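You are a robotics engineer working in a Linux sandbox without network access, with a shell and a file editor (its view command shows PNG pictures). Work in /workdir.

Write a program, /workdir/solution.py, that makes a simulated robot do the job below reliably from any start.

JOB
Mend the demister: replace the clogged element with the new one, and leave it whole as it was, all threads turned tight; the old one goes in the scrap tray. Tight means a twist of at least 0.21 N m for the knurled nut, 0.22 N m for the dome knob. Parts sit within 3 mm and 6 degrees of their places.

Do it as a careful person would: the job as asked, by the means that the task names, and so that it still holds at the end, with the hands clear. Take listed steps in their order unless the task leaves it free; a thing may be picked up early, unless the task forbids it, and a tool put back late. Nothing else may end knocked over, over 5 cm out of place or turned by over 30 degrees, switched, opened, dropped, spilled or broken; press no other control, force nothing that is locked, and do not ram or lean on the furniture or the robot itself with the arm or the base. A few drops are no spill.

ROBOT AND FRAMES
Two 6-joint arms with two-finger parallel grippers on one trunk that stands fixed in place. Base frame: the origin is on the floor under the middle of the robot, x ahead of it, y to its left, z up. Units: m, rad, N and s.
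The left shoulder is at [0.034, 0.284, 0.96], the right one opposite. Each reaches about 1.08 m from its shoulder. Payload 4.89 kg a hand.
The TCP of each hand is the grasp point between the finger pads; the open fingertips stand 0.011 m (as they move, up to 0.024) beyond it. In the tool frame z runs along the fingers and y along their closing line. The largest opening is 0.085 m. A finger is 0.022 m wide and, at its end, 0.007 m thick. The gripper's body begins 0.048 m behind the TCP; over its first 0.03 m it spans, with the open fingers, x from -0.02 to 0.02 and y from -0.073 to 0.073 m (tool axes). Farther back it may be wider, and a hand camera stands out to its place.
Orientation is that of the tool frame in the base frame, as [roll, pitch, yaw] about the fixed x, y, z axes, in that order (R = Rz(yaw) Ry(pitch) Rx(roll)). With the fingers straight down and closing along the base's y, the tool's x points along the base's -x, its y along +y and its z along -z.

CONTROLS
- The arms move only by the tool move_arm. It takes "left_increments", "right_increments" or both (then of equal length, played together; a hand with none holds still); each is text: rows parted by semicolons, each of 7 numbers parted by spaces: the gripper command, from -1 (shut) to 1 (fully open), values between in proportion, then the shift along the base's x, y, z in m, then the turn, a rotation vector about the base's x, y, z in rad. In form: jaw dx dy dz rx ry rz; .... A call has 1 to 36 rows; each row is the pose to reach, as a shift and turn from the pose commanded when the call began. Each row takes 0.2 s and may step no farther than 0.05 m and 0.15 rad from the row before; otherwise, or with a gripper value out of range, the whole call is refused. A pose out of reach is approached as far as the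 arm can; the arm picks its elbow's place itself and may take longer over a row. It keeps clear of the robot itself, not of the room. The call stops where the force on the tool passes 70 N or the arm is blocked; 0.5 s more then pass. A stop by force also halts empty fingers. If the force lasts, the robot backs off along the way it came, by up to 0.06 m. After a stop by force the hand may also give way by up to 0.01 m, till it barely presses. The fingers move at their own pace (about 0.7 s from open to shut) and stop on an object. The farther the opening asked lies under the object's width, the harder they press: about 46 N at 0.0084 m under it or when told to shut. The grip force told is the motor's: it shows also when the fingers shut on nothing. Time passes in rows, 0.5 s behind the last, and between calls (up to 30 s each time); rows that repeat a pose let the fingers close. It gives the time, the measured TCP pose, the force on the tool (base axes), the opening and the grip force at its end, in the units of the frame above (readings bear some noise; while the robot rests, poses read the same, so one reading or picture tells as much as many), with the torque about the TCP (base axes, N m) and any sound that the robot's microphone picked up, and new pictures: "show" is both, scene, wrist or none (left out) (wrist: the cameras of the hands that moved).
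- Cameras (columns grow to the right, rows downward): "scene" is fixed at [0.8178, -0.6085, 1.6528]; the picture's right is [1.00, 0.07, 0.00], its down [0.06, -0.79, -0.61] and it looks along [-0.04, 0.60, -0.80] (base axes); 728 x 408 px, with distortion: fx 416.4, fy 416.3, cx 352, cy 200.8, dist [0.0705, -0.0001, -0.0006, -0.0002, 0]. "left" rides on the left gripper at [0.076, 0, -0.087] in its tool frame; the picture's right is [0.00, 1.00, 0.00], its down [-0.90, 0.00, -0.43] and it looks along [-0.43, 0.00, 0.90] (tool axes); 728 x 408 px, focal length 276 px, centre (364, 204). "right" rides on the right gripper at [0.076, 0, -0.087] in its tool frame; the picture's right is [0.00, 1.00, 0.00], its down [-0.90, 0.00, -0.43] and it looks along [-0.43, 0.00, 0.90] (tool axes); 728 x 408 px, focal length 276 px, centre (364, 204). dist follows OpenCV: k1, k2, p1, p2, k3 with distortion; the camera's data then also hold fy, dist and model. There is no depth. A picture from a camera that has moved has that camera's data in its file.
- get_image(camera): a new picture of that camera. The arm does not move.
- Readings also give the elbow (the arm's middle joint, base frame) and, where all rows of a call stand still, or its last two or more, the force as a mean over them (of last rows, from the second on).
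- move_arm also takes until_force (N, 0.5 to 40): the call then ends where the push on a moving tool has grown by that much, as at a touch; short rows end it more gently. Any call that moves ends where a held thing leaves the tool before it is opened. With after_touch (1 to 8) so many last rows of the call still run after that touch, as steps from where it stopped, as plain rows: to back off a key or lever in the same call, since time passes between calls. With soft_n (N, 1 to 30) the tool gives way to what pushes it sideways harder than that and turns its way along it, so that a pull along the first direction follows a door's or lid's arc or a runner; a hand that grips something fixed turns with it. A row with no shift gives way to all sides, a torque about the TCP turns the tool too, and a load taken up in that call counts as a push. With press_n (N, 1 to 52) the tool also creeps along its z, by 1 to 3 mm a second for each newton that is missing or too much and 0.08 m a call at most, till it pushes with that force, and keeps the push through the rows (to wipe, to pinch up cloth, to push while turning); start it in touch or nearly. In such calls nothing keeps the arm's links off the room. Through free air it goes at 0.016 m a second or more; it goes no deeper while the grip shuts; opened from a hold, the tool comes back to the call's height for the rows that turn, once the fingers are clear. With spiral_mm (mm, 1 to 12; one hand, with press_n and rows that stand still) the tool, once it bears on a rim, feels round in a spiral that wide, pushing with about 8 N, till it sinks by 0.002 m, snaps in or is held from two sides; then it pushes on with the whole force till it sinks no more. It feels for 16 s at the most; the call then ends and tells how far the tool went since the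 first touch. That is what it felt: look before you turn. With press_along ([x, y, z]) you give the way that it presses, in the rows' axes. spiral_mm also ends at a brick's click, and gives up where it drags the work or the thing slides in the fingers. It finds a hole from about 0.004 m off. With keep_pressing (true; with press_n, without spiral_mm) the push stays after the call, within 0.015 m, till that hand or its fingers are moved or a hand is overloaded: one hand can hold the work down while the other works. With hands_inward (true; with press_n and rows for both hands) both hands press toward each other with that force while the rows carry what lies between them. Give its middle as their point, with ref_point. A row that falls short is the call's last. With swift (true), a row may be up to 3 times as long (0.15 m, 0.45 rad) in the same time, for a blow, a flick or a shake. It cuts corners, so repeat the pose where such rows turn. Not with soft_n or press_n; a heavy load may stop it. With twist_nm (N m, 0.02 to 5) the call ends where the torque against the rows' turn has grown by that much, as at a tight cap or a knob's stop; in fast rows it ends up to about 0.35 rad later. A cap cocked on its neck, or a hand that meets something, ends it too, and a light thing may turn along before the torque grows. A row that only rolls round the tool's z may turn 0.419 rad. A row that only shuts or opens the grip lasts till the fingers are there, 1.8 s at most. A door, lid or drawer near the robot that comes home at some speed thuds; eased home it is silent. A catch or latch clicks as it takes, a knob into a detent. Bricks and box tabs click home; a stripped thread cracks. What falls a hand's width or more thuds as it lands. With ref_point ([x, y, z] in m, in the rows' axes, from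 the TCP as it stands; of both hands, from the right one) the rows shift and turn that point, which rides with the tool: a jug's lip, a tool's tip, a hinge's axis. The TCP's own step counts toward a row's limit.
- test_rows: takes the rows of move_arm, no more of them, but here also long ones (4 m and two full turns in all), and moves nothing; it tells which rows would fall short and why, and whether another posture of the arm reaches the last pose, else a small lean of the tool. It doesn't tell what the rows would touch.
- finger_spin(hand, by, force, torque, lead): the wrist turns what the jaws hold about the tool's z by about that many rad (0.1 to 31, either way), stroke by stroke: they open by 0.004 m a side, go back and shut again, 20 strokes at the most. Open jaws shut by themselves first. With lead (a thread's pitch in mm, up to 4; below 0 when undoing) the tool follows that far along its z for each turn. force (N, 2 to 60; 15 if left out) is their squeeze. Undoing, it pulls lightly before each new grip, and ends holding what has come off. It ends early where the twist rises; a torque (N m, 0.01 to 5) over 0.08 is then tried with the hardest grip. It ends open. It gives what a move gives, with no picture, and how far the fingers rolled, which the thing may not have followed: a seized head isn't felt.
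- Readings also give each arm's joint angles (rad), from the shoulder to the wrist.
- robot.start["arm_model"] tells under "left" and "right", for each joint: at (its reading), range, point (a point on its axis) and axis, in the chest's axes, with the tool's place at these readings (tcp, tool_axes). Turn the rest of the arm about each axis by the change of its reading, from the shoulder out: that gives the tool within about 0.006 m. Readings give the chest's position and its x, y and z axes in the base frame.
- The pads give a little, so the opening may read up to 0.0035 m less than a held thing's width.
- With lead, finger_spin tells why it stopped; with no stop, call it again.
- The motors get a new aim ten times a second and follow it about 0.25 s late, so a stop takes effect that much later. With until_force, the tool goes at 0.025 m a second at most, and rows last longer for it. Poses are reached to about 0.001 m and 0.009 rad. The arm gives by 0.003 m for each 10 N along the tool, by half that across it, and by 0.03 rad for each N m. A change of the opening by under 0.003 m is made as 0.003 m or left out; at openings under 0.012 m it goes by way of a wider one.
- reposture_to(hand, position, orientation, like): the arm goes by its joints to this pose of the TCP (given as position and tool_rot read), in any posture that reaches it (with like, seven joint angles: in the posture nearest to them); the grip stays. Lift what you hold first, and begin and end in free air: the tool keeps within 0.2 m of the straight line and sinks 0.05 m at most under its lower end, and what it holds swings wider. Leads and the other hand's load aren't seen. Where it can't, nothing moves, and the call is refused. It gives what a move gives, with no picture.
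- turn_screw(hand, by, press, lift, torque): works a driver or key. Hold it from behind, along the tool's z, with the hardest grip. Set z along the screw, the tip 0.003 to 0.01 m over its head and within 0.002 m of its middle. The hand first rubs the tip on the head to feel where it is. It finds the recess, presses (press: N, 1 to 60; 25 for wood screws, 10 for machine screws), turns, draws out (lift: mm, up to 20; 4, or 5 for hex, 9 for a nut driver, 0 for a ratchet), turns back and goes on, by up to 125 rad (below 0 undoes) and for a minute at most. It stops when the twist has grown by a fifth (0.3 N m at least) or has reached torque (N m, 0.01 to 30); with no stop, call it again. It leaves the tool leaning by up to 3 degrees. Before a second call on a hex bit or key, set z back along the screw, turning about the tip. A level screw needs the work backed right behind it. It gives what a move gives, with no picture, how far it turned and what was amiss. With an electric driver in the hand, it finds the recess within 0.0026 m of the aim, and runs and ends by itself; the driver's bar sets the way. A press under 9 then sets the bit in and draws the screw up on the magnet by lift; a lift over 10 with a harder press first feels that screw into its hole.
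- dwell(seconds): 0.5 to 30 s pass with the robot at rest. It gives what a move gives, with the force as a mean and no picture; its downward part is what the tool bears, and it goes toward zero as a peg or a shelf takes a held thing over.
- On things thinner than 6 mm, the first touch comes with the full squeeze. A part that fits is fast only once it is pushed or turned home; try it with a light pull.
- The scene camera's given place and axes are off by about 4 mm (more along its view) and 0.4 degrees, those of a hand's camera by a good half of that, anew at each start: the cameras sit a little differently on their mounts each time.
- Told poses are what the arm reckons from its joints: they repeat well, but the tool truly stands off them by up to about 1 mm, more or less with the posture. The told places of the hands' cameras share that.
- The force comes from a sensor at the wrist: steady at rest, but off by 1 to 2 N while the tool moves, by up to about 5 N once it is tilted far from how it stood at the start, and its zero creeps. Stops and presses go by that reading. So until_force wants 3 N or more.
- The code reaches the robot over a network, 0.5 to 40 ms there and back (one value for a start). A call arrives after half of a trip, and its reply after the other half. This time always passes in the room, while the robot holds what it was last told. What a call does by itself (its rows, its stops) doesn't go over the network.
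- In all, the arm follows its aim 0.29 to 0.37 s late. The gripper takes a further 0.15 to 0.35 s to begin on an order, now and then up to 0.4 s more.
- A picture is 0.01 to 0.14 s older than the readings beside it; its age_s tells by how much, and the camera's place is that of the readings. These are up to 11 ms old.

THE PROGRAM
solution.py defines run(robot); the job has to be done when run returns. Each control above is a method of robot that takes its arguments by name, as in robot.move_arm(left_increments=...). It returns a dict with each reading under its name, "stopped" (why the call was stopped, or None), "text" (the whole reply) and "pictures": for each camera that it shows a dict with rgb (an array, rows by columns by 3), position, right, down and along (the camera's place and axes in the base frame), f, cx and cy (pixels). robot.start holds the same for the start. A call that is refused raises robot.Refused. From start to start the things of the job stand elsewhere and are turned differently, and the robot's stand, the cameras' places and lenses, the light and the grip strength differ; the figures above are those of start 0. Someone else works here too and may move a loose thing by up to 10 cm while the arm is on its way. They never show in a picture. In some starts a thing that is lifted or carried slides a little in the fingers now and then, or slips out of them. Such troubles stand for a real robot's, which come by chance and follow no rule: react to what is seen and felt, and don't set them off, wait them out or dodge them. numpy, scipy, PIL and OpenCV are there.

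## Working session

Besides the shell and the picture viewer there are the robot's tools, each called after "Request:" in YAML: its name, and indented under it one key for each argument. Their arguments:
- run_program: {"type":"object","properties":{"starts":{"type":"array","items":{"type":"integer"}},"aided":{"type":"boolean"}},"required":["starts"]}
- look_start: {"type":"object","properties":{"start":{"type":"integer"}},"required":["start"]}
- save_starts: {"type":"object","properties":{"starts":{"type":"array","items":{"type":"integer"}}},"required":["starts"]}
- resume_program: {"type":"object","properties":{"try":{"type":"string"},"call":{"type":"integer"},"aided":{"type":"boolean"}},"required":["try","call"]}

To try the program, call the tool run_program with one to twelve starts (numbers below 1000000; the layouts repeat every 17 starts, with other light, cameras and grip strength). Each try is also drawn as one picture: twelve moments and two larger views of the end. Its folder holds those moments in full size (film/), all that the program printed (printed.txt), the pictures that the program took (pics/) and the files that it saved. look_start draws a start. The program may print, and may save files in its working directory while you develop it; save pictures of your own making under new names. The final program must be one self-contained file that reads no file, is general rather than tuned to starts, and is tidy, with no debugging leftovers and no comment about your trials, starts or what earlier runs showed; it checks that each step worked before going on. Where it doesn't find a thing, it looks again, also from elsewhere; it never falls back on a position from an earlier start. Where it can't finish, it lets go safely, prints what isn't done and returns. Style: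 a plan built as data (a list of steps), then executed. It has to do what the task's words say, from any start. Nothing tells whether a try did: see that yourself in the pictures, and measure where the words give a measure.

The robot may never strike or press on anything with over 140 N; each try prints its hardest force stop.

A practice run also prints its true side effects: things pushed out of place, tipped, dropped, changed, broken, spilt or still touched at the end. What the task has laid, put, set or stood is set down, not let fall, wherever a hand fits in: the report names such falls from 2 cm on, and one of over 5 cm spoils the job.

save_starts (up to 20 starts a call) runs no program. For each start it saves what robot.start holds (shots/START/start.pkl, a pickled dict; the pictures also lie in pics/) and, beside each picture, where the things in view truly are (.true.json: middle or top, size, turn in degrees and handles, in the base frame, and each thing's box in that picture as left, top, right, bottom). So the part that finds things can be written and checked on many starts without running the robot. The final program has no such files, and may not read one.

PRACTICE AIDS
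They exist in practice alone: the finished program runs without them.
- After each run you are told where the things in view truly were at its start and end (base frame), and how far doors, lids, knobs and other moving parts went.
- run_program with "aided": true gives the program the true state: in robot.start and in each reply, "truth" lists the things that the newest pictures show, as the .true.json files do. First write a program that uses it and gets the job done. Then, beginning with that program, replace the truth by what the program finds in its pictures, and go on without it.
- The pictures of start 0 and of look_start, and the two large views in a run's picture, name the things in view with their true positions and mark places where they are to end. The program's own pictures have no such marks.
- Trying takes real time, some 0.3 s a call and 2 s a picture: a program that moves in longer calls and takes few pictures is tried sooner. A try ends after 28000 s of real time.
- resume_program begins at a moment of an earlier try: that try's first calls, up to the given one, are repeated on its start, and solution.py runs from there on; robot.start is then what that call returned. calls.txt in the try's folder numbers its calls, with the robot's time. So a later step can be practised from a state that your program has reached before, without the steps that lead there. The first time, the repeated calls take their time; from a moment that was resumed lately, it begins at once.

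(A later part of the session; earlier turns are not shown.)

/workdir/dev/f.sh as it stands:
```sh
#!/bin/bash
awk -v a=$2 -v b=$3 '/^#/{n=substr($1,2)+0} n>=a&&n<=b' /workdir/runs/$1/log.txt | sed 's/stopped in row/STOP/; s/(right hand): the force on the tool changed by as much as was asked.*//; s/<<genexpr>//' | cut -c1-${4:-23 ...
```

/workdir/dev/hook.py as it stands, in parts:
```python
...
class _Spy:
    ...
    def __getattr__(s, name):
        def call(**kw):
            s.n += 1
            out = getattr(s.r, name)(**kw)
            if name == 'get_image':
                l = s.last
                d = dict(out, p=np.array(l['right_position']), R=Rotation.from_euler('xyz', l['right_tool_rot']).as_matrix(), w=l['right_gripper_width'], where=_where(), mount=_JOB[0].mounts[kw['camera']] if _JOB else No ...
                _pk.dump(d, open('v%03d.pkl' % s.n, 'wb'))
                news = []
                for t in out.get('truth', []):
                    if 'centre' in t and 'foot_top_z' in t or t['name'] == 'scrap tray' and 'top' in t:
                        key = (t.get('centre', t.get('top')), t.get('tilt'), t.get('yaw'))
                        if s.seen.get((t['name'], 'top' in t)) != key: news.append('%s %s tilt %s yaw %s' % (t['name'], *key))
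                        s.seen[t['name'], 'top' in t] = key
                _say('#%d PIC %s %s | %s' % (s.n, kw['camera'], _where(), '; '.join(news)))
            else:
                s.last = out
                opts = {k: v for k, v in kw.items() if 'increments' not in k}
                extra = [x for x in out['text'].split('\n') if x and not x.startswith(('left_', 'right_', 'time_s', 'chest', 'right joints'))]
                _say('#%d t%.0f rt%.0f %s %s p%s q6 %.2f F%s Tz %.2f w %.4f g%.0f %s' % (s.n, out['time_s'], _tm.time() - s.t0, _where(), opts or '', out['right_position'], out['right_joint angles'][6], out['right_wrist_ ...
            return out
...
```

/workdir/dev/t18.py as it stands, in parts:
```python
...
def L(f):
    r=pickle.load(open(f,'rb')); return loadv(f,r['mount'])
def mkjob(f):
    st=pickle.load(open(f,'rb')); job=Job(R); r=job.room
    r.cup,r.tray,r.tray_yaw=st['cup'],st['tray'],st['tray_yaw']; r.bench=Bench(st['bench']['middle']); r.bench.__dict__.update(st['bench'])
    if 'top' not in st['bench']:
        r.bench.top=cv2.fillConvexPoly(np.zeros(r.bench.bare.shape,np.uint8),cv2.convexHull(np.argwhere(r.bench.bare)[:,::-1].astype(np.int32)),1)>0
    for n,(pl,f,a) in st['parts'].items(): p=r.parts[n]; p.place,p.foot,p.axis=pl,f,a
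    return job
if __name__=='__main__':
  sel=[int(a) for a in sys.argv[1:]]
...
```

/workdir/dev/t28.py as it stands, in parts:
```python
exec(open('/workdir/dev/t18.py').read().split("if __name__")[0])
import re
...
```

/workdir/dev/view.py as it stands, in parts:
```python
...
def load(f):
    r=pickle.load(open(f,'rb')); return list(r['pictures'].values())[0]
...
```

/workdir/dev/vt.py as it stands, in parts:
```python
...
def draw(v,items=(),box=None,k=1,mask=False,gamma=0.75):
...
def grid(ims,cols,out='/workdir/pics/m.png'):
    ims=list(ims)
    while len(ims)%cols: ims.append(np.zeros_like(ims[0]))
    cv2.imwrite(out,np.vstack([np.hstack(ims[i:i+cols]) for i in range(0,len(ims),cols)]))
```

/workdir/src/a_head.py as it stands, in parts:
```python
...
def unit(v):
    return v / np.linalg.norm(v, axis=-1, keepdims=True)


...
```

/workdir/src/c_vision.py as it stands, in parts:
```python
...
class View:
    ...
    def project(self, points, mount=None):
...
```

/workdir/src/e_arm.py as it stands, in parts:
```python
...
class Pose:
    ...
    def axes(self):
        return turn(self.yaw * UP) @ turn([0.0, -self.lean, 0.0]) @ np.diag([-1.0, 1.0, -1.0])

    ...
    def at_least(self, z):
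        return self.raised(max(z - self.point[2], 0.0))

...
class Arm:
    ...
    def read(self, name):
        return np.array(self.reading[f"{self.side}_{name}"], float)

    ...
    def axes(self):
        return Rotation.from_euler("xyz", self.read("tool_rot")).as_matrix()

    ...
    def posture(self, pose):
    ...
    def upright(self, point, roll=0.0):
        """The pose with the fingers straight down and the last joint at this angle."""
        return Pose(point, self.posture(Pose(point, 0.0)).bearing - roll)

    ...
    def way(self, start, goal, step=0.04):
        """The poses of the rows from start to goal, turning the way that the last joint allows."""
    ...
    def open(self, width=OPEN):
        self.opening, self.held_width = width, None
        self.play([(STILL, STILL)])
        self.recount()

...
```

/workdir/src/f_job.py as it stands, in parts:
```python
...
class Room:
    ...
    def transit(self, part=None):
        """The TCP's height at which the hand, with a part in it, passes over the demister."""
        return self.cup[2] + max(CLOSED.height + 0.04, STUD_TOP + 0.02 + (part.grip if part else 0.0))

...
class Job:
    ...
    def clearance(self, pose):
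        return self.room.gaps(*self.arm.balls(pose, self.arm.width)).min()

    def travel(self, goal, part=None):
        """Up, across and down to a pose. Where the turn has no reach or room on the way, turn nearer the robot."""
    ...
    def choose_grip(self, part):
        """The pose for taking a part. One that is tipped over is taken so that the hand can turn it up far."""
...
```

```bash
cd /workdir; dev/f.sh 020_start143 415 450 330; cat runs/020_start143/printed.txt | tail
```

```text
#415 t789 rt1450 _dropping<move<travel<close_views  p[0.7539, -0.0187, 0.9279] q6 -2.10 F[0.4, -0.3, -0.6] Tz 0.01 w 0.0528 g0 
#416 PIC right look<close_views<inspect<seek | 
       fit foot [ 0.7551 -0.0183  0.7391] axis [ 0.0262 -0.0224  0.9994] support 0.63 n 330
       fit foot [ 0.7553 -0.0186  0.7599] axis [-0.0022  0.0132 -0.9999] support 0.85 n 346
#417 t794 rt1457 _dropping<move<travel<reach_for  p[0.7266, 0.0196, 0.9281] q6 -1.59 F[1.5, 0.0, 0.5] Tz -0.11 w 0.0528 g0 
#418 t800 rt1464 _dropping<feel<reach_for {'until_force': 5.0} p[0.7268, 0.0192, 0.7987] q6 -1.59 F[1.2, 1.0, 0.3] Tz -0.12 w 0.0528 g0 
#419 PIC right look<sight<reach_for | 
       best_place [ 0.7543 -0.0186  0.7599] 0.84 [-0.0022  0.0132 -0.9999]
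       fit foot [ 0.7546 -0.0187  0.7599] axis [-0.0022  0.0132 -0.9999] support 0.80 n 163
#420 t802 rt1469 _dropping<feel<reach_for {'until_force': 5.0} p[0.7486, -0.0107, 0.7656] q6 -1.67 F[0.8, 1.5, -0.8] Tz -0.13 w 0.0528 g0 
#421 PIC right look<sight<reach_for | 
       best_place [ 0.7556 -0.0197  0.7599] 0.82 [-0.0022  0.0132 -0.9999]
       fit foot [ 0.755  -0.0195  0.7599] axis [-0.0022  0.0132 -0.9999] support 0.82 n 193
#422 t803 rt1472 _dropping<move<reach_for  p[0.7497, -0.0121, 0.7668] q6 -1.67 F[1.3, 1.8, 0.1] Tz -0.20 w 0.0528 g0 
#423 t805 rt1476 _dropping<shut<grasp  p[0.7495, -0.0119, 0.7664] q6 -1.67 F[1.2, 1.4, -0.3] Tz -0.15 w 0.0360 g44 
#424 t808 rt1480 _dropping<move<take<transfer  p[0.7495, -0.0119, 0.9279] q6 -1.67 F[1.4, 1.1, -1.2] Tz -0.18 w 0.0360 g44 
#425 PIC right look<check_hold<take<transfer | dome knob [0.756, -0.021, 0.912] tilt 180 yaw 71.0
       fit foot [ 0.7556 -0.0193  0.921 ] axis [-0.0019  0.0128 -0.9999] support 0.77 n 171
       fit foot [ 0.7553 -0.019   0.9212] axis [ 0.0223 -0.0183 -0.9996] support 0.80 n 167
#426 t813 rt1495 _dropping<move<travel<carry  p[0.6541, -0.0717, 0.9283] q6 -0.19 F[1.5, 0.5, -1.1] Tz 0.06 w 0.0360 g44 
#427 PIC right look<check_hold<carry<park | dome knob [0.669, -0.064, 0.917] tilt 92 yaw -59.0
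       fit foot [ 0.6572 -0.0695  0.9174] axis [ 0.8682  0.4954 -0.0297] support 0.51 n 171
       fit foot [ 0.6578 -0.0691  0.9176] axis [ 0.866   0.4939 -0.0789] support 0.54 n 165
       fit foot [ 0.651  -0.0724  0.9109] axis [0.7347 0.4221 0.531 ] support 0.35 n 185
       fit foot [ 0.6568 -0.0692  0.9104] axis [0.7841 0.4498 0.4276] support 0.28 n 183
       fit foot [ 0.6615 -0.0667  0.9109] axis [0.8371 0.4792 0.2639] support 0.33 n 178
       fit foot [ 0.6593 -0.0675  0.9162] axis [ 0.8682  0.4954 -0.0289] support 0.61 n 174
       fit foot [ 0.6601 -0.0669  0.9161] axis [ 0.8673  0.4948 -0.0545] support 0.62 n 172
       fit foot [ 0.6612 -0.0664  0.9159] axis [ 0.864   0.4926 -0.104 ] support 0.59 n 158
       fit foot [ 0.6624 -0.0659  0.9173] axis [ 0.8272  0.4706 -0.307 ] support 0.49 n 139
       fit foot [ 0.664  -0.0652  0.9175] axis [ 0.7995  0.4544 -0.3928] support 0.50 n 149
       fit foot [ 0.6599 -0.067   0.9204] axis [ 0.7318  0.415  -0.5406] support 0.42 n 175
#428 t815 rt1501 _dropping<move<travel<set_down  p[0.6549, -0.0729, 0.7955] q6 -0.19 F[0.8, 0.5, 0.1] Tz 0.05 w 0.0360 g44 
#429 PIC right look<check_hold<set_down<park | dome knob [0.67, -0.065, 0.784] tilt 92 yaw -59.0
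       fit foot [ 0.6604 -0.0685  0.7833] axis [ 0.8685  0.4948 -0.0292] support 0.61 n 171
       fit foot [ 0.6607 -0.0683  0.7834] axis [ 0.8679  0.4944 -0.0487] support 0.61 n 169
       fit foot [ 0.6518 -0.0724  0.7779] axis [0.7376 0.4236 0.5259] support 0.40 n 191
       fit foot [ 0.6574 -0.0702  0.7775] axis [0.783  0.4489 0.4305] support 0.28 n 181
       fit foot [ 0.6603 -0.0688  0.781 ] axis [0.8573 0.4896 0.1594] support 0.51 n 172
       fit foot [ 0.6595 -0.0692  0.7822] axis [0.8657 0.4939 0.0818] support 0.52 n 173
       fit foot [ 0.6604 -0.0685  0.7834] axis [ 0.868   0.4944 -0.0468] support 0.61 n 171
       fit foot [ 0.6603 -0.0685  0.7849] axis [ 0.8563  0.487  -0.1719] support 0.61 n 138
       fit foot [ 0.6623 -0.0674  0.7847] axis [ 0.8381  0.4761 -0.2662] support 0.51 n 137
       fit foot [ 0.6638 -0.0667  0.7851] axis [ 0.7994  0.4533 -0.3943] support 0.49 n 152
       fit foot [ 0.663  -0.067   0.7861] axis [ 0.7752  0.4392 -0.454 ] support 0.48 n 168
#430 t818 rt1510 _dropping<feel<set_down<park {'until_force': 4.0} p[0.6555, -0.0728, 0.7693] q6 -0.19 F[0.8, -0.1, 0.7] Tz 0.08 w 0.0360 g44 STOP 7 
#431 t819 rt1513 _dropping<open<release<set_down  p[0.6547, -0.0724, 0.7691] q6 -0.19 F[0.8, 0.4, 0.1] Tz 0.05 w 0.0528 g0 
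#432 t820 rt1515 _dropping<move<release<set_down  p[0.6542, -0.0732, 0.8197] q6 -0.19 F[0.3, -0.5, -0.6] Tz 0.08 w 0.0528 g0 
#433 t825 rt1522 _dropping<move<travel<close_views  p[0.6688, -0.0636, 0.9278] q6 -2.10 F[0.2, 0.2, -0.4] Tz 0.01 w 0.0528 g0 
#434 PIC right look<close_views<inspect<release | dome knob [0.666, -0.06, 0.758] tilt 90 yaw -60.0
#435 t830 rt1530 _dropping<move<travel<close_views  p[0.6689, -0.0637, 0.9279] q6 0.00 F[-0.1, -0.4, -0.9] Tz 0.01 w 0.0528 g0 
#436 PIC right look<close_views<inspect<release | 
#437 t835 rt1537 _dropping<move<travel<close_views  p[0.6691, -0.0638, 0.9279] q6 2.10 F[-0.1, -0.2, -0.6] Tz 0.00 w 0.0528 g0 
#438 PIC right look<close_views<inspect<release | 
       fit foot [ 0.6675 -0.0568  0.7392] axis [-0.0128 -0.0096  0.9999] support 0.42 n 332
       fit foot [ 0.6568 -0.0631  0.7572] axis [ 0.8669  0.4984 -0.007 ] support 0.78 n 339
       fit foot [ 0.6568 -0.0632  0.7572] axis [ 0.8649  0.502  -0.0072] support 0.78 n 339
       fit foot [ 0.6768 -0.0529  0.7571] axis [-0.9078 -0.4193  0.0047] support 0.47 n 374
       fit foot [ 0.6759 -0.0519  0.7572] axis [-0.8567 -0.5157 -0.0035] support 0.50 n 371
!!!! DROPPED ('does not stand where it was put',) release<set_down<park<transfer
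#439 PIC scene _dropped<release<set_down<park | 
#440 PIC right _dropped<release<set_down<park | 
#441 t838 rt1548 _dropping<open<transfer  p[0.669, -0.0638, 0.9279] q6 2.10 F[-0.1, -0.4, -0.7] Tz 0.01 w 0.0528 g0 
#442 t843 rt1554 _dropping<move<travel<reach_for  p[0.7258, -0.15, 0.9578] q6 -0.11 F[-0.2, 0.4, -0.7] Tz 0.01 w 0.0528 g0 
#443 t845 rt1557 _dropping<move<travel<reach_for  p[0.7001, -0.0462, 0.9301] q6 -0.11 F[0.1, -0.1, -1.3] Tz -0.05 w 0.0528 g0 right hand out of reach, approached as far as the arm can: row 6 (row 6: joint 3 at its end (1 is at the shoulder); short by 0.009 m and 0.052 rad)
#444 t846 rt1559 _dropping<open<let_go  p[0.7003, -0.047, 0.9299] q6 -0.11 F[-0.3, -0.4, -1.1] Tz -0.04 w 0.0686 g0 
#445 t847 rt1560 _dropping<move<let_go  p[0.6986, -0.0476, 0.9392] q6 -0.11 F[-0.2, -1.1, -2.1] Tz -0.12 w 0.0686 g0 right hand out of reach, approached as far as the arm can: row 1 (row 1: joint 3 at its end (1 is at the shoulder); short by 0.021 m and 0.0 rad)
The clamp plate was toppled; fetching it again.
The clamp plate was let fall; fetching it again.
The dome knob was let fall; fetching it again.
The dome knob does not stand where it was put; fetching it again.
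Stopped: a pose was out of reach. Not done: screw the dome knob tight; stand clear.
```

```bash
cd /workdir; grep -n "DROPPED" runs/020_start137/log.txt; tail -5 runs/020_start137/printed.txt;  grep -n "DROPPED" runs/020_start131/log.txt; tail -5 runs/020_start131/printed.txt; python - <<'E'
import pickle,glob
st0=pickle.load(open(sorted(glob.glob('shots/*/start.pkl'))[0],'rb'))
for k,v in st0['arm_model']['right'].items(): print(k,v)
E
```

```text
243:!!!! DROPPED ('was toppled',) transfer
372:!!!! DROPPED ('was let fall',) _dropping<move<travel<carry
561:!!!! DROPPED ('was let fall',) _dropping<move<travel<lower_on_stud
The clamp plate was toppled; fetching it again.
The clamp plate was let fall; fetching it again.
The dome knob was let fall; fetching it again.
Stopped: the dome knob was not found. Not done: screw the dome knob tight; stand clear.
280:!!!! DROPPED ('was toppled',) transfer
317:!!!! DROPPED ('was let fall',) _dropping<move<take<transfer
343:!!!! DROPPED ('was let fall',) _dropping<move<take<transfer
370:!!!! DROPPED ('was let fall',) _dropping<move<take<transfer
536:!!!! DROPPED ('was let fall',) _dropping<move<travel<lower_on_stud
The clamp plate was let fall; fetching it again.
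The clamp plate was let fall; fetching it again.
The clamp plate was let fall; fetching it again.
The knurled nut was let fall; fetching it again.
Stopped: the knurled nut is out of reach. Not done: screw the knurled nut tight; fit the dome; screw the dome knob tight; stand clear.
at [-0.12723, 0.00593, 0.0, 1.72962, 1.7366, 1.5694, -0.12758]
range [[-2.96706, 2.96706], [-1.65806, 1.95477], [0.0, 0.0], [0.03491, 2.86234], [-1.15192, 4.76475], [-2.96706, 2.96706], [-3.05433, 3.05433]]
point [[0.06, -0.42, 0.0], [0.0775, -0.2831, 0.0], [0.0775, -0.2831, 0.0], [0.0634, -0.4134, 0.425], [0.4469, -0.4624, 0.3608], [0.463, -0.3364, 0.3608], [0.5624, -0.349, 0.2609]]
axis [[0.0, 0.0, 1.0], [0.1268, 0.9919, 0.0], [0.0, 0.0, 0.0], [0.1268, 0.9919, 0.0], [-0.1268, -0.9919, 0.0], [-0.9919, 0.1268, -0.0011], [0.0013, 0.0012, -1.0]]
slides [False, False, False, False, False, False, False]
tcp [0.5625, -0.3488, 0.1188]
tool_axes [[-1.0, -0.0005, -0.0013], [-0.0005, 1.0, 0.0012], [0.0013, 0.0012, -1.0]]
```

```bash
cd /workdir; tail -5 runs/020_start143/calls.txt | cut -c1-1800; head -20 dev/vt.py; ls runs/020_start143 | head -30
```

```text
441 837.7 s move_arm
442 842.7 s move_arm
443 844.7 s move_arm
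444 845.9 s move_arm
445 846.8 s move_arm
import sys,pickle,glob,json,os,time
import numpy as np, cv2
np.set_printoptions(precision=4,suppress=True,linewidth=200)
for f in sorted(glob.glob('/workdir/src/*.py')): exec(compile(open(f).read(),f,'exec'))
def loadv(f,mount=None):
    r=pickle.load(open(f,'rb')); name,p=list(r['pictures'].items())[0]
    hand=(r['p'],r['R'],r['w']) if name!='scene' and 'p' in r else None
    v=View(p,mount,hand); v.truth={t['name']:t for t in r.get('truth',[])}; return v
def draw(v,items=(),box=None,k=1,mask=False,gamma=0.75):
    l,t,r,b=box or (0,0,728,408)
    im=v.picture['rgb'][:,:,::-1].copy()
    im=(255*(im/255.)**gamma).astype(np.uint8)
    if mask: im[v.blocked,2]=np.clip(im[v.blocked,2].astype(int)+70,0,255)
    im=cv2.resize(im[t:b,l:r],None,fx=k,fy=k,interpolation=cv2.INTER_CUBIC)
    for shape,foot,axis in items:
        for p in (outline(shape,np.array(foot),np.array(axis),v)[1]+0.5-[l,t])*k: cv2.circle(im,(int(p[0]),int(p[1])),1 if k>2 else 0,(0,255,0),-1)
    return im
def grid(ims,cols,out='/workdir/pics/m.png'):
    ims=list(ims)
    while len(ims)%cols: ims.append(np.zeros_like(ims[0]))
calls.txt
film
film.png
log.txt
pics
printed.txt
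solution.py
state00.pkl
state01.pkl
state02.pkl
state03.pkl
state04.pkl
state05.pkl
state06.pkl
state07.pkl
state08.pkl
state09.pkl
state10.pkl
state11.pkl
state12.pkl
state13.pkl
state14.pkl
state15.pkl
v002.pkl
v004.pkl
v006.pkl
v008.pkl
v010.pkl
v013.pkl
v015.pkl
```

```bash
cd /workdir; cat > dev/t21.py <<'E'
exec(open('/workdir/dev/t18.py').read().split("if __name__")[0])
job=mkjob('runs/020_start143/state15.pkl'); arm=job.arm; room=job.room
print('cup',room.cup,'shoulder',arm.shoulder,arm.length,arm.offset,arm.wrist,arm.hand)
part=room.parts['dome knob']; part.foot=np.array([0.6568,-0.0631,0.7572]); part.axis=unit(np.array([0.8669,0.4984,-0.007])); part.place='bench'
start=arm.upright(np.array([0.669,-0.0638,0.9279]),2.1)
arm.aim_point,arm.aim_axes=start.point,start.axes
arm.reading=dict(arm.reading); arm.reading['right_joint angles']=[0,0,0,0,0,0,2.1]; arm.reading['right_gripper_width']=0.0528
pose=job.choose_grip(part); print(pose,arm.posture(pose))
back=-0.05*pose.axes[:,2]
goal=replace(pose,point=pose.point+back).at_least(room.transit())
print(goal,arm.posture(goal))
def mv(*goals,step=0.04):
    poses=[arm.pose]
    for g in goals: poses+=arm.way(poses[-1],g,step)
    for p in poses:
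        s=arm.posture(p); print(p.point,'%.2f %.2f spare %.3f roll %.2f clr %.3f'%(p.yaw,p.lean,s.spare,s.roll,job.clearance(p)))
arm.move=mv
job.travel(goal)
print('direct'); mv(goal)
E
python dev/t21.py
```

```text
cup [ 0.7993 -0.1198  0.7675] shoulder [ 0.0601 -0.4201  0.96  ] 0.816896471543491 0.13402324000000002 0.10008265 0.24211447
Pose(point=array([ 0.6725, -0.0541,  0.7679]), yaw=np.float64(0.5217757612445844), lean=np.float64(-0.6514285714285715)) Posture(bearing=np.float64(0.37939976764959227), spare=np.float64(0.044615193489504046), roll=np.float64(-0.11350137303711347), forearm=array([ 0.7256, -0.0105,  1.0208]))
Pose(point=array([ 0.6988, -0.0389,  0.9278]), yaw=np.float64(0.5217757612445844), lean=np.float64(-0.6514285714285715)) Posture(bearing=np.float64(0.3842874534073497), spare=np.float64(-0.013531881716215333), roll=np.float64(-0.10958659523748705), forearm=array([0.752 , 0.0043, 1.1806]))
[ 0.669  -0.0638  0.9279] -1.76 0.00 spare 0.188 roll 2.10 clr 0.093
[ 0.669  -0.0638  0.9279] -1.76 0.00 spare 0.188 roll 2.10 clr 0.093
[ 0.6877 -0.0925  0.9379] -1.81 0.00 spare 0.182 roll 2.10 clr 0.078
[ 0.7064 -0.1212  0.9478] -1.86 0.00 spare 0.175 roll 2.10 clr 0.073
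[ 0.7251 -0.1499  0.9578] -1.90 0.00 spare 0.166 roll 2.10 clr 0.077
[ 0.7251 -0.1499  0.9578] -1.78 0.00 spare 0.166 roll 1.98 clr 0.075
[ 0.7251 -0.1499  0.9578] -1.66 0.00 spare 0.166 roll 1.85 clr 0.074
[ 0.7251 -0.1499  0.9578] -1.53 0.00 spare 0.166 roll 1.73 clr 0.073
[ 0.7251 -0.1499  0.9578] -1.41 0.00 spare 0.166 roll 1.61 clr 0.072
[ 0.7251 -0.1499  0.9578] -1.29 0.00 spare 0.166 roll 1.49 clr 0.071
[ 0.7251 -0.1499  0.9578] -1.17 0.00 spare 0.166 roll 1.36 clr 0.071
[ 0.7251 -0.1499  0.9578] -1.04 0.00 spare 0.166 roll 1.24 clr 0.071
[ 0.7251 -0.1499  0.9578] -0.92 0.00 spare 0.166 roll 1.12 clr 0.072
[ 0.7251 -0.1499  0.9578] -0.80 0.00 spare 0.166 roll 1.00 clr 0.073
[ 0.7251 -0.1499  0.9578] -0.67 0.00 spare 0.166 roll 0.87 clr 0.074
[ 0.7251 -0.1499  0.9578] -0.55 0.00 spare 0.166 roll 0.75 clr 0.076
[ 0.7251 -0.1499  0.9578] -0.43 0.00 spare 0.166 roll 0.63 clr 0.078
[ 0.7251 -0.1499  0.9578] -0.31 0.00 spare 0.166 roll 0.50 clr 0.080
[ 0.7251 -0.1499  0.9578] -0.18 0.00 spare 0.166 roll 0.38 clr 0.082
[ 0.7251 -0.1499  0.9578] -0.06 0.00 spare 0.166 roll 0.26 clr 0.085
[ 0.7251 -0.1499  0.9578] 0.06 0.00 spare 0.166 roll 0.14 clr 0.087
[ 0.7251 -0.1499  0.9578] 0.18 0.00 spare 0.166 roll 0.01 clr 0.089
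[ 0.7251 -0.1499  0.9578] 0.31 0.00 spare 0.166 roll -0.11 clr 0.091
[ 0.7208 -0.1314  0.9528] 0.34 -0.11 spare 0.136 roll -0.11 clr 0.086
[ 0.7164 -0.1129  0.9478] 0.38 -0.22 spare 0.106 roll -0.12 clr 0.080
[ 0.712  -0.0944  0.9428] 0.41 -0.33 spare 0.076 roll -0.12 clr 0.078
[ 0.7076 -0.0759  0.9378] 0.45 -0.43 spare 0.046 roll -0.12 clr 0.078
[ 0.7032 -0.0574  0.9328] 0.49 -0.54 spare 0.016 roll -0.11 clr 0.082
[ 0.6988 -0.0389  0.9278] 0.52 -0.65 spare -0.014 roll -0.11 clr 0.086
[ 0.6988 -0.0389  0.9278] 0.52 -0.65 spare -0.014 roll -0.11 clr 0.086
direct
[ 0.669  -0.0638  0.9279] -1.76 0.00 spare 0.188 roll 2.10 clr 0.093
[ 0.6706 -0.0625  0.9279] -1.64 -0.03 spare 0.191 roll 1.97 clr 0.093
[ 0.6721 -0.0612  0.9279] -1.52 -0.07 spare 0.192 roll 1.84 clr 0.094
[ 0.6737 -0.0599  0.9279] -1.40 -0.10 spare 0.191 roll 1.71 clr 0.096
[ 0.6753 -0.0586  0.9279] -1.28 -0.14 spare 0.188 roll 1.58 clr 0.098
[ 0.6768 -0.0573  0.9279] -1.16 -0.17 spare 0.183 roll 1.44 clr 0.100
[ 0.6784 -0.0559  0.9279] -1.04 -0.21 spare 0.175 roll 1.31 clr 0.102
[ 0.68   -0.0546  0.9279] -0.92 -0.24 spare 0.165 roll 1.18 clr 0.105
[ 0.6816 -0.0533  0.9279] -0.80 -0.27 spare 0.153 roll 1.05 clr 0.108
[ 0.6831 -0.052   0.9278] -0.68 -0.31 spare 0.139 roll 0.92 clr 0.111
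[ 0.6847 -0.0507  0.9278] -0.56 -0.34 spare 0.124 roll 0.79 clr 0.114
[ 0.6863 -0.0494  0.9278] -0.44 -0.38 spare 0.108 roll 0.67 clr 0.112
[ 0.6878 -0.0481  0.9278] -0.32 -0.41 spare 0.090 roll 0.55 clr 0.108
[ 0.6894 -0.0468  0.9278] -0.20 -0.45 spare 0.073 roll 0.44 clr 0.105
[ 0.691  -0.0455  0.9278] -0.08 -0.48 spare 0.056 roll 0.34 clr 0.102
[ 0.6925 -0.0442  0.9278] 0.04 -0.51 spare 0.039 roll 0.23 clr 0.098
[ 0.6941 -0.0429  0.9278] 0.16 -0.55 spare 0.024 roll 0.14 clr 0.094
[ 0.6957 -0.0416  0.9278] 0.28 -0.58 spare 0.010 roll 0.05 clr 0.091
[ 0.6973 -0.0402  0.9278] 0.40 -0.62 spare -0.003 roll -0.03 clr 0.089
[ 0.6988 -0.0389  0.9278] 0.52 -0.65 spare -0.014 roll -0.11 clr 0.086
```

```bash
cd /workdir; sed -n 555,640p runs/020_start137/log.txt | cut -c1-220
```

```text
#358 PIC right look<check_hold<take<transfer | dome knob [0.722, -0.047, 0.911] tilt 1 yaw -157.0
       fit foot [ 0.7217 -0.0483  0.8991] axis [0.0019 0.0006 1.    ] support 0.84 n 164
       fit foot [ 0.7214 -0.0479  0.8995] axis [ 0.0092 -0.012   0.9999] support 0.87 n 163
#359 t686 rt1292 _dropping<move<travel<lower_on_stud  p[0.7264, -0.1392, 0.9265] q6 -1.34 F[0.0, -0.6, -0.3] Tz -0.02 w 0.0355 g40 
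#360 t689 rt1298 _dropping<move<travel<lower_on_stud  p[0.7288, -0.1917, 0.9257] q6 -2.90 F[-0.5, -0.6, -0.1] Tz 0.00 w 0.0445 g0 
!!!! LET FALL dome knob row 11 at [ 0.7288 -0.1917  0.9257]
!!!! DROPPED ('was let fall',) _dropping<move<travel<lower_on_stud
#361 PIC scene _dropped<_dropping<move<travel | dome knob [0.739, -0.191, 0.884] tilt 51 yaw 81.0
#362 PIC right _dropped<_dropping<move<travel | 
#363 t691 rt1302 _dropping<open<transfer  p[0.7288, -0.1917, 0.9257] q6 -2.90 F[-0.5, -0.6, -0.1] Tz 0.00 w 0.0532 g0 
#364 PIC right look<other_views<seek<take | 
       best_place [ 0.7422 -0.1933  0.873 ] 0.64 [0. 0. 1.]
       best_place [ 0.7421 -0.1933  0.875 ] 0.69 [0.2079 0.     0.9781]
#365 t694 rt1306 _dropping<move<travel<close_views  p[0.7439, -0.1934, 0.9272] q6 -2.10 F[-0.5, -0.7, -0.4] Tz -0.02 w 0.0532 g0 
#366 PIC right look<close_views<inspect<seek | 
#367 t698 rt1313 _dropping<move<travel<close_views  p[0.7435, -0.1933, 0.927] q6 -0.00 F[0.0, -1.0, 0.4] Tz -0.03 w 0.0532 g0 
#368 PIC right look<close_views<inspect<seek | 
#369 t703 rt1320 _dropping<move<travel<close_views  p[0.7439, -0.1932, 0.9275] q6 2.10 F[-0.8, -1.1, -0.4] Tz -0.03 w 0.0532 g0 
#370 PIC right look<close_views<inspect<seek | 
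       fit foot [ 0.7388 -0.1923  0.8724] axis [ 0.011  -0.0085  0.9999] support 0.43 n 573
       fit foot [ 0.7373 -0.1923  0.873 ] axis [ 0.2273 -0.0042  0.9738] support 0.42 n 585
       fit foot [ 0.7375 -0.1928  0.8729] axis [0.2104 0.0434 0.9767] support 0.43 n 585
       fit foot [ 0.7376 -0.1937  0.8726] axis [0.1795 0.1348 0.9745] support 0.42 n 570
       fit foot [ 0.7378 -0.1938  0.8727] axis [0.1676 0.1499 0.9744] support 0.42 n 569
       fit foot [ 0.7382 -0.194   0.8728] axis [0.1226 0.1622 0.9791] support 0.40 n 569
       fit foot [ 0.7386 -0.1942  0.8726] axis [0.0318 0.2358 0.9713] support 0.38 n 564
       fit foot [ 0.7392 -0.1939  0.8728] axis [-0.0064  0.1676  0.9858] support 0.38 n 574
       fit foot [ 0.7398 -0.1937  0.873 ] axis [-0.0436  0.1379  0.9895] support 0.39 n 582
       fit foot [ 0.7404 -0.1932  0.873 ] axis [-0.0993  0.0757  0.9922] support 0.39 n 585
       fit foot [ 0.7407 -0.1929  0.873 ] axis [-0.1309  0.0433  0.9905] support 0.37 n 577
       fit foot [ 0.7409 -0.1925  0.873 ] axis [-0.1422  0.0043  0.9898] support 0.36 n 576
       fit foot [ 0.7406 -0.1918  0.8729] axis [-0.1336 -0.0627  0.9891] support 0.38 n 577
       fit foot [ 0.7398 -0.1911  0.8727] axis [-0.0676 -0.1174  0.9908] support 0.38 n 583
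       fit foot [ 0.7389 -0.1907  0.8724] axis [ 0.0001 -0.1512  0.9885] support 0.39 n 582
       fit foot [ 0.7385 -0.1905  0.8724] axis [ 0.032  -0.168   0.9853] support 0.41 n 577
       fit foot [ 0.7383 -0.1904  0.8724] axis [ 0.0505 -0.1817  0.9821] support 0.40 n 573
       fit foot [ 0.7382 -0.1905  0.8724] axis [ 0.0645 -0.1829  0.981 ] support 0.40 n 575
       fit foot [ 0.7375 -0.191   0.8726] axis [ 0.1755 -0.1151  0.9777] support 0.35 n 573
       fit foot [ 0.7373 -0.1913  0.8726] axis [ 0.1921 -0.0866  0.9776] support 0.39 n 573
       fit foot [ 0.7373 -0.1919  0.8729] axis [ 0.2232 -0.0369  0.9741] support 0.43 n 579
       fit foot [ 0.735  -0.1916  0.8746] axis [ 0.4815 -0.1163  0.8687] support 0.34 n 560
       fit foot [ 0.7352 -0.1938  0.8751] axis [0.4617 0.0885 0.8826] support 0.30 n 573
       fit foot [ 0.7369 -0.1961  0.875 ] axis [0.3113 0.398  0.8629] support 0.31 n 524
       fit foot [ 0.7371 -0.1961  0.8757] axis [0.3025 0.4261 0.8526] support 0.28 n 512
       fit foot [ 0.7379 -0.1965  0.8754] axis [0.2357 0.4548 0.8588] support 0.29 n 510
       fit foot [ 0.7388 -0.1965  0.8739] axis [0.0348 0.4425 0.8961] support 0.37 n 547
       fit foot [ 0.7392 -0.1965  0.8738] axis [0.0002 0.4359 0.9   ] support 0.37 n 555
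       fit foot [ 0.7433 -0.1956  0.8778] axis [-0.1929  0.4451  0.8745] support 0.26 n 570
       fit foot [ 0.7445 -0.1908  0.8765] axis [-0.365  -0.2409  0.8993] support 0.23 n 562
       fit foot [ 0.7436 -0.1901  0.8768] axis [-0.2605 -0.3421  0.9028] support 0.26 n 572
       fit foot [ 0.7423 -0.1889  0.8756] axis [-0.1747 -0.3862  0.9057] support 0.27 n 577
       fit foot [ 0.7409 -0.1885  0.8754] axis [-0.0535 -0.4231  0.9045] support 0.30 n 572
       fit foot [ 0.74   -0.1883  0.8751] axis [ 0.0455 -0.4469  0.8934] support 0.29 n 559
       fit foot [ 0.738  -0.1889  0.8757] axis [ 0.1982 -0.4424  0.8746] support 0.28 n 539
       fit foot [ 0.737  -0.1888  0.8758] axis [ 0.3608 -0.3993  0.8428] support 0.28 n 512
       fit foot [ 0.7369 -0.189   0.8756] axis [ 0.3575 -0.3696  0.8577] support 0.28 n 511
       fit foot [ 0.7362 -0.191   0.8755] axis [ 0.4076 -0.2316  0.8833] support 0.30 n 552
#371 t714 rt1340 _dropping<move<travel<other_views  p[0.6529, -0.2177, 1.1003] q6 -0.00 F[-0.4, -1.1, -0.2] Tz -0.03 w 0.0532 g0 
#372 PIC right look<other_views<seek<take | 
       best_place [ 1.0078 -0.0837  0.7388] 0.74 [0. 0. 1.]
#373 t720 rt1348 _dropping<move<travel<close_views  p[0.8943, -0.1247, 0.9264] q6 -2.11 F[-0.5, -0.9, 0.2] Tz -0.01 w 0.0532 g0 
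#374 PIC right look<close_views<inspect<seek | 
#375 t724 rt1355 _dropping<move<travel<close_views  p[0.8945, -0.1237, 0.9273] q6 -0.00 F[-0.1, -0.9, 0.1] Tz -0.02 w 0.0532 g0 
#376 PIC right look<close_views<inspect<seek | 
#377 t729 rt1361 _dropping<move<travel<close_views  p[0.8945, -0.1237, 0.9271] q6 2.09 F[-0.3, -0.9, -0.3] Tz -0.02 w 0.0532 g0 
#378 PIC right look<close_views<inspect<seek | 
       fit foot [ 0.9888 -0.0937  0.7387] axis [-0.0023  0.0101  0.9999] support 0.17 n 314
       fit foot [ 0.9814 -0.0935  0.7559] axis [ 0.9543  0.2989 -0.0042] support 0.17 n 382
       fit foot [ 1.0123 -0.0822  0.7567] axis [ 0.8539  0.5203 -0.0126] support 0.21 n 372
       fit foot [ 1.0176 -0.0962  0.7554] axis [0.609  0.791  0.0588] support 0.24 n 372
       fit foot [ 1.0226 -0.0896  0.7562] axis [ 0.2969  0.9547 -0.0185] support 0.20 n 367
       fit foot [ 1.0064 -0.0878  0.7566] axis [-0.9678 -0.2512  0.0145] support 0.15 n 301
       fit foot [ 1.0078 -0.0788  0.7564] axis [-0.8393 -0.5437  0.0036] support 0.18 n 295
       fit foot [ 0.9945 -0.0838  0.7562] axis [-0.601  -0.7992 -0.0026] support 0.26 n 284
       fit foot [ 1.0322 -0.0812  0.7568] axis [-0.2931 -0.9561 -0.0043] support 0.19 n 288
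       fit foot [ 0.9907 -0.09    0.7585] axis [ 0.0098  0.0025 -0.9999] support 0.17 n 342
#379 t734 rt1371 _dropping<move<travel<other_views  p[0.6526, -0.2178, 1.0997] q6 1.40 F[-0.2, -0.4, -0.1] Tz -0.02 w 0.0532 g0 
#380 PIC right look<other_views<seek<take | 
       best_place [ 0.9718 -0.3507  0.7388] 0.77 [0. 0. 1.]
#381 t738 rt1377 _dropping<move<travel<close_views  p[0.9416, -0.3532, 0.927] q6 2.10 F[-0.4, -1.0, 0.4] Tz -0.02 w 0.0532 g0 
#382 PIC right look<close_views<inspect<seek | 
#383 t743 rt1384 _dropping<move<travel<close_views  p[0.9417, -0.3531, 0.9274] q6 -0.00 F[-0.3, -0.7, 0.0] Tz -0.02 w 0.0532 g0 
#384 PIC right look<close_views<inspect<seek | 
#385 t748 rt1391 _dropping<move<travel<close_views  p[0.9417, -0.3532, 0.9269] q6 -2.10 F[-0.3, -0.7, 0.0] Tz -0.01 w 0.0532 g0 
#386 PIC right look<close_views<inspect<seek | 
       fit foot [ 0.9734 -0.3347  0.7563] axis [ 0.9998 -0.0169  0.0107] support 0.30 n 299
```

```bash
cd /workdir; cat > dev/t22.py <<'E'
exec(open('/workdir/dev/t18.py').read().split("if __name__")[0])
ims=[]
for n in (364,366,368,370):
    v=L('runs/020_start137/v%03d.pkl'%n)
    c=v.project(np.array([0.739,-0.191,0.884])).astype(int)
    l=int(np.clip(c[0]-90,0,728-180)); t=int(np.clip(c[1]-80,0,408-160))
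    ims.append(draw(v,[],(l,t,l+180,t+160),3))
grid(ims,2)
E
python dev/t22.py
```

```text
(no output)
```

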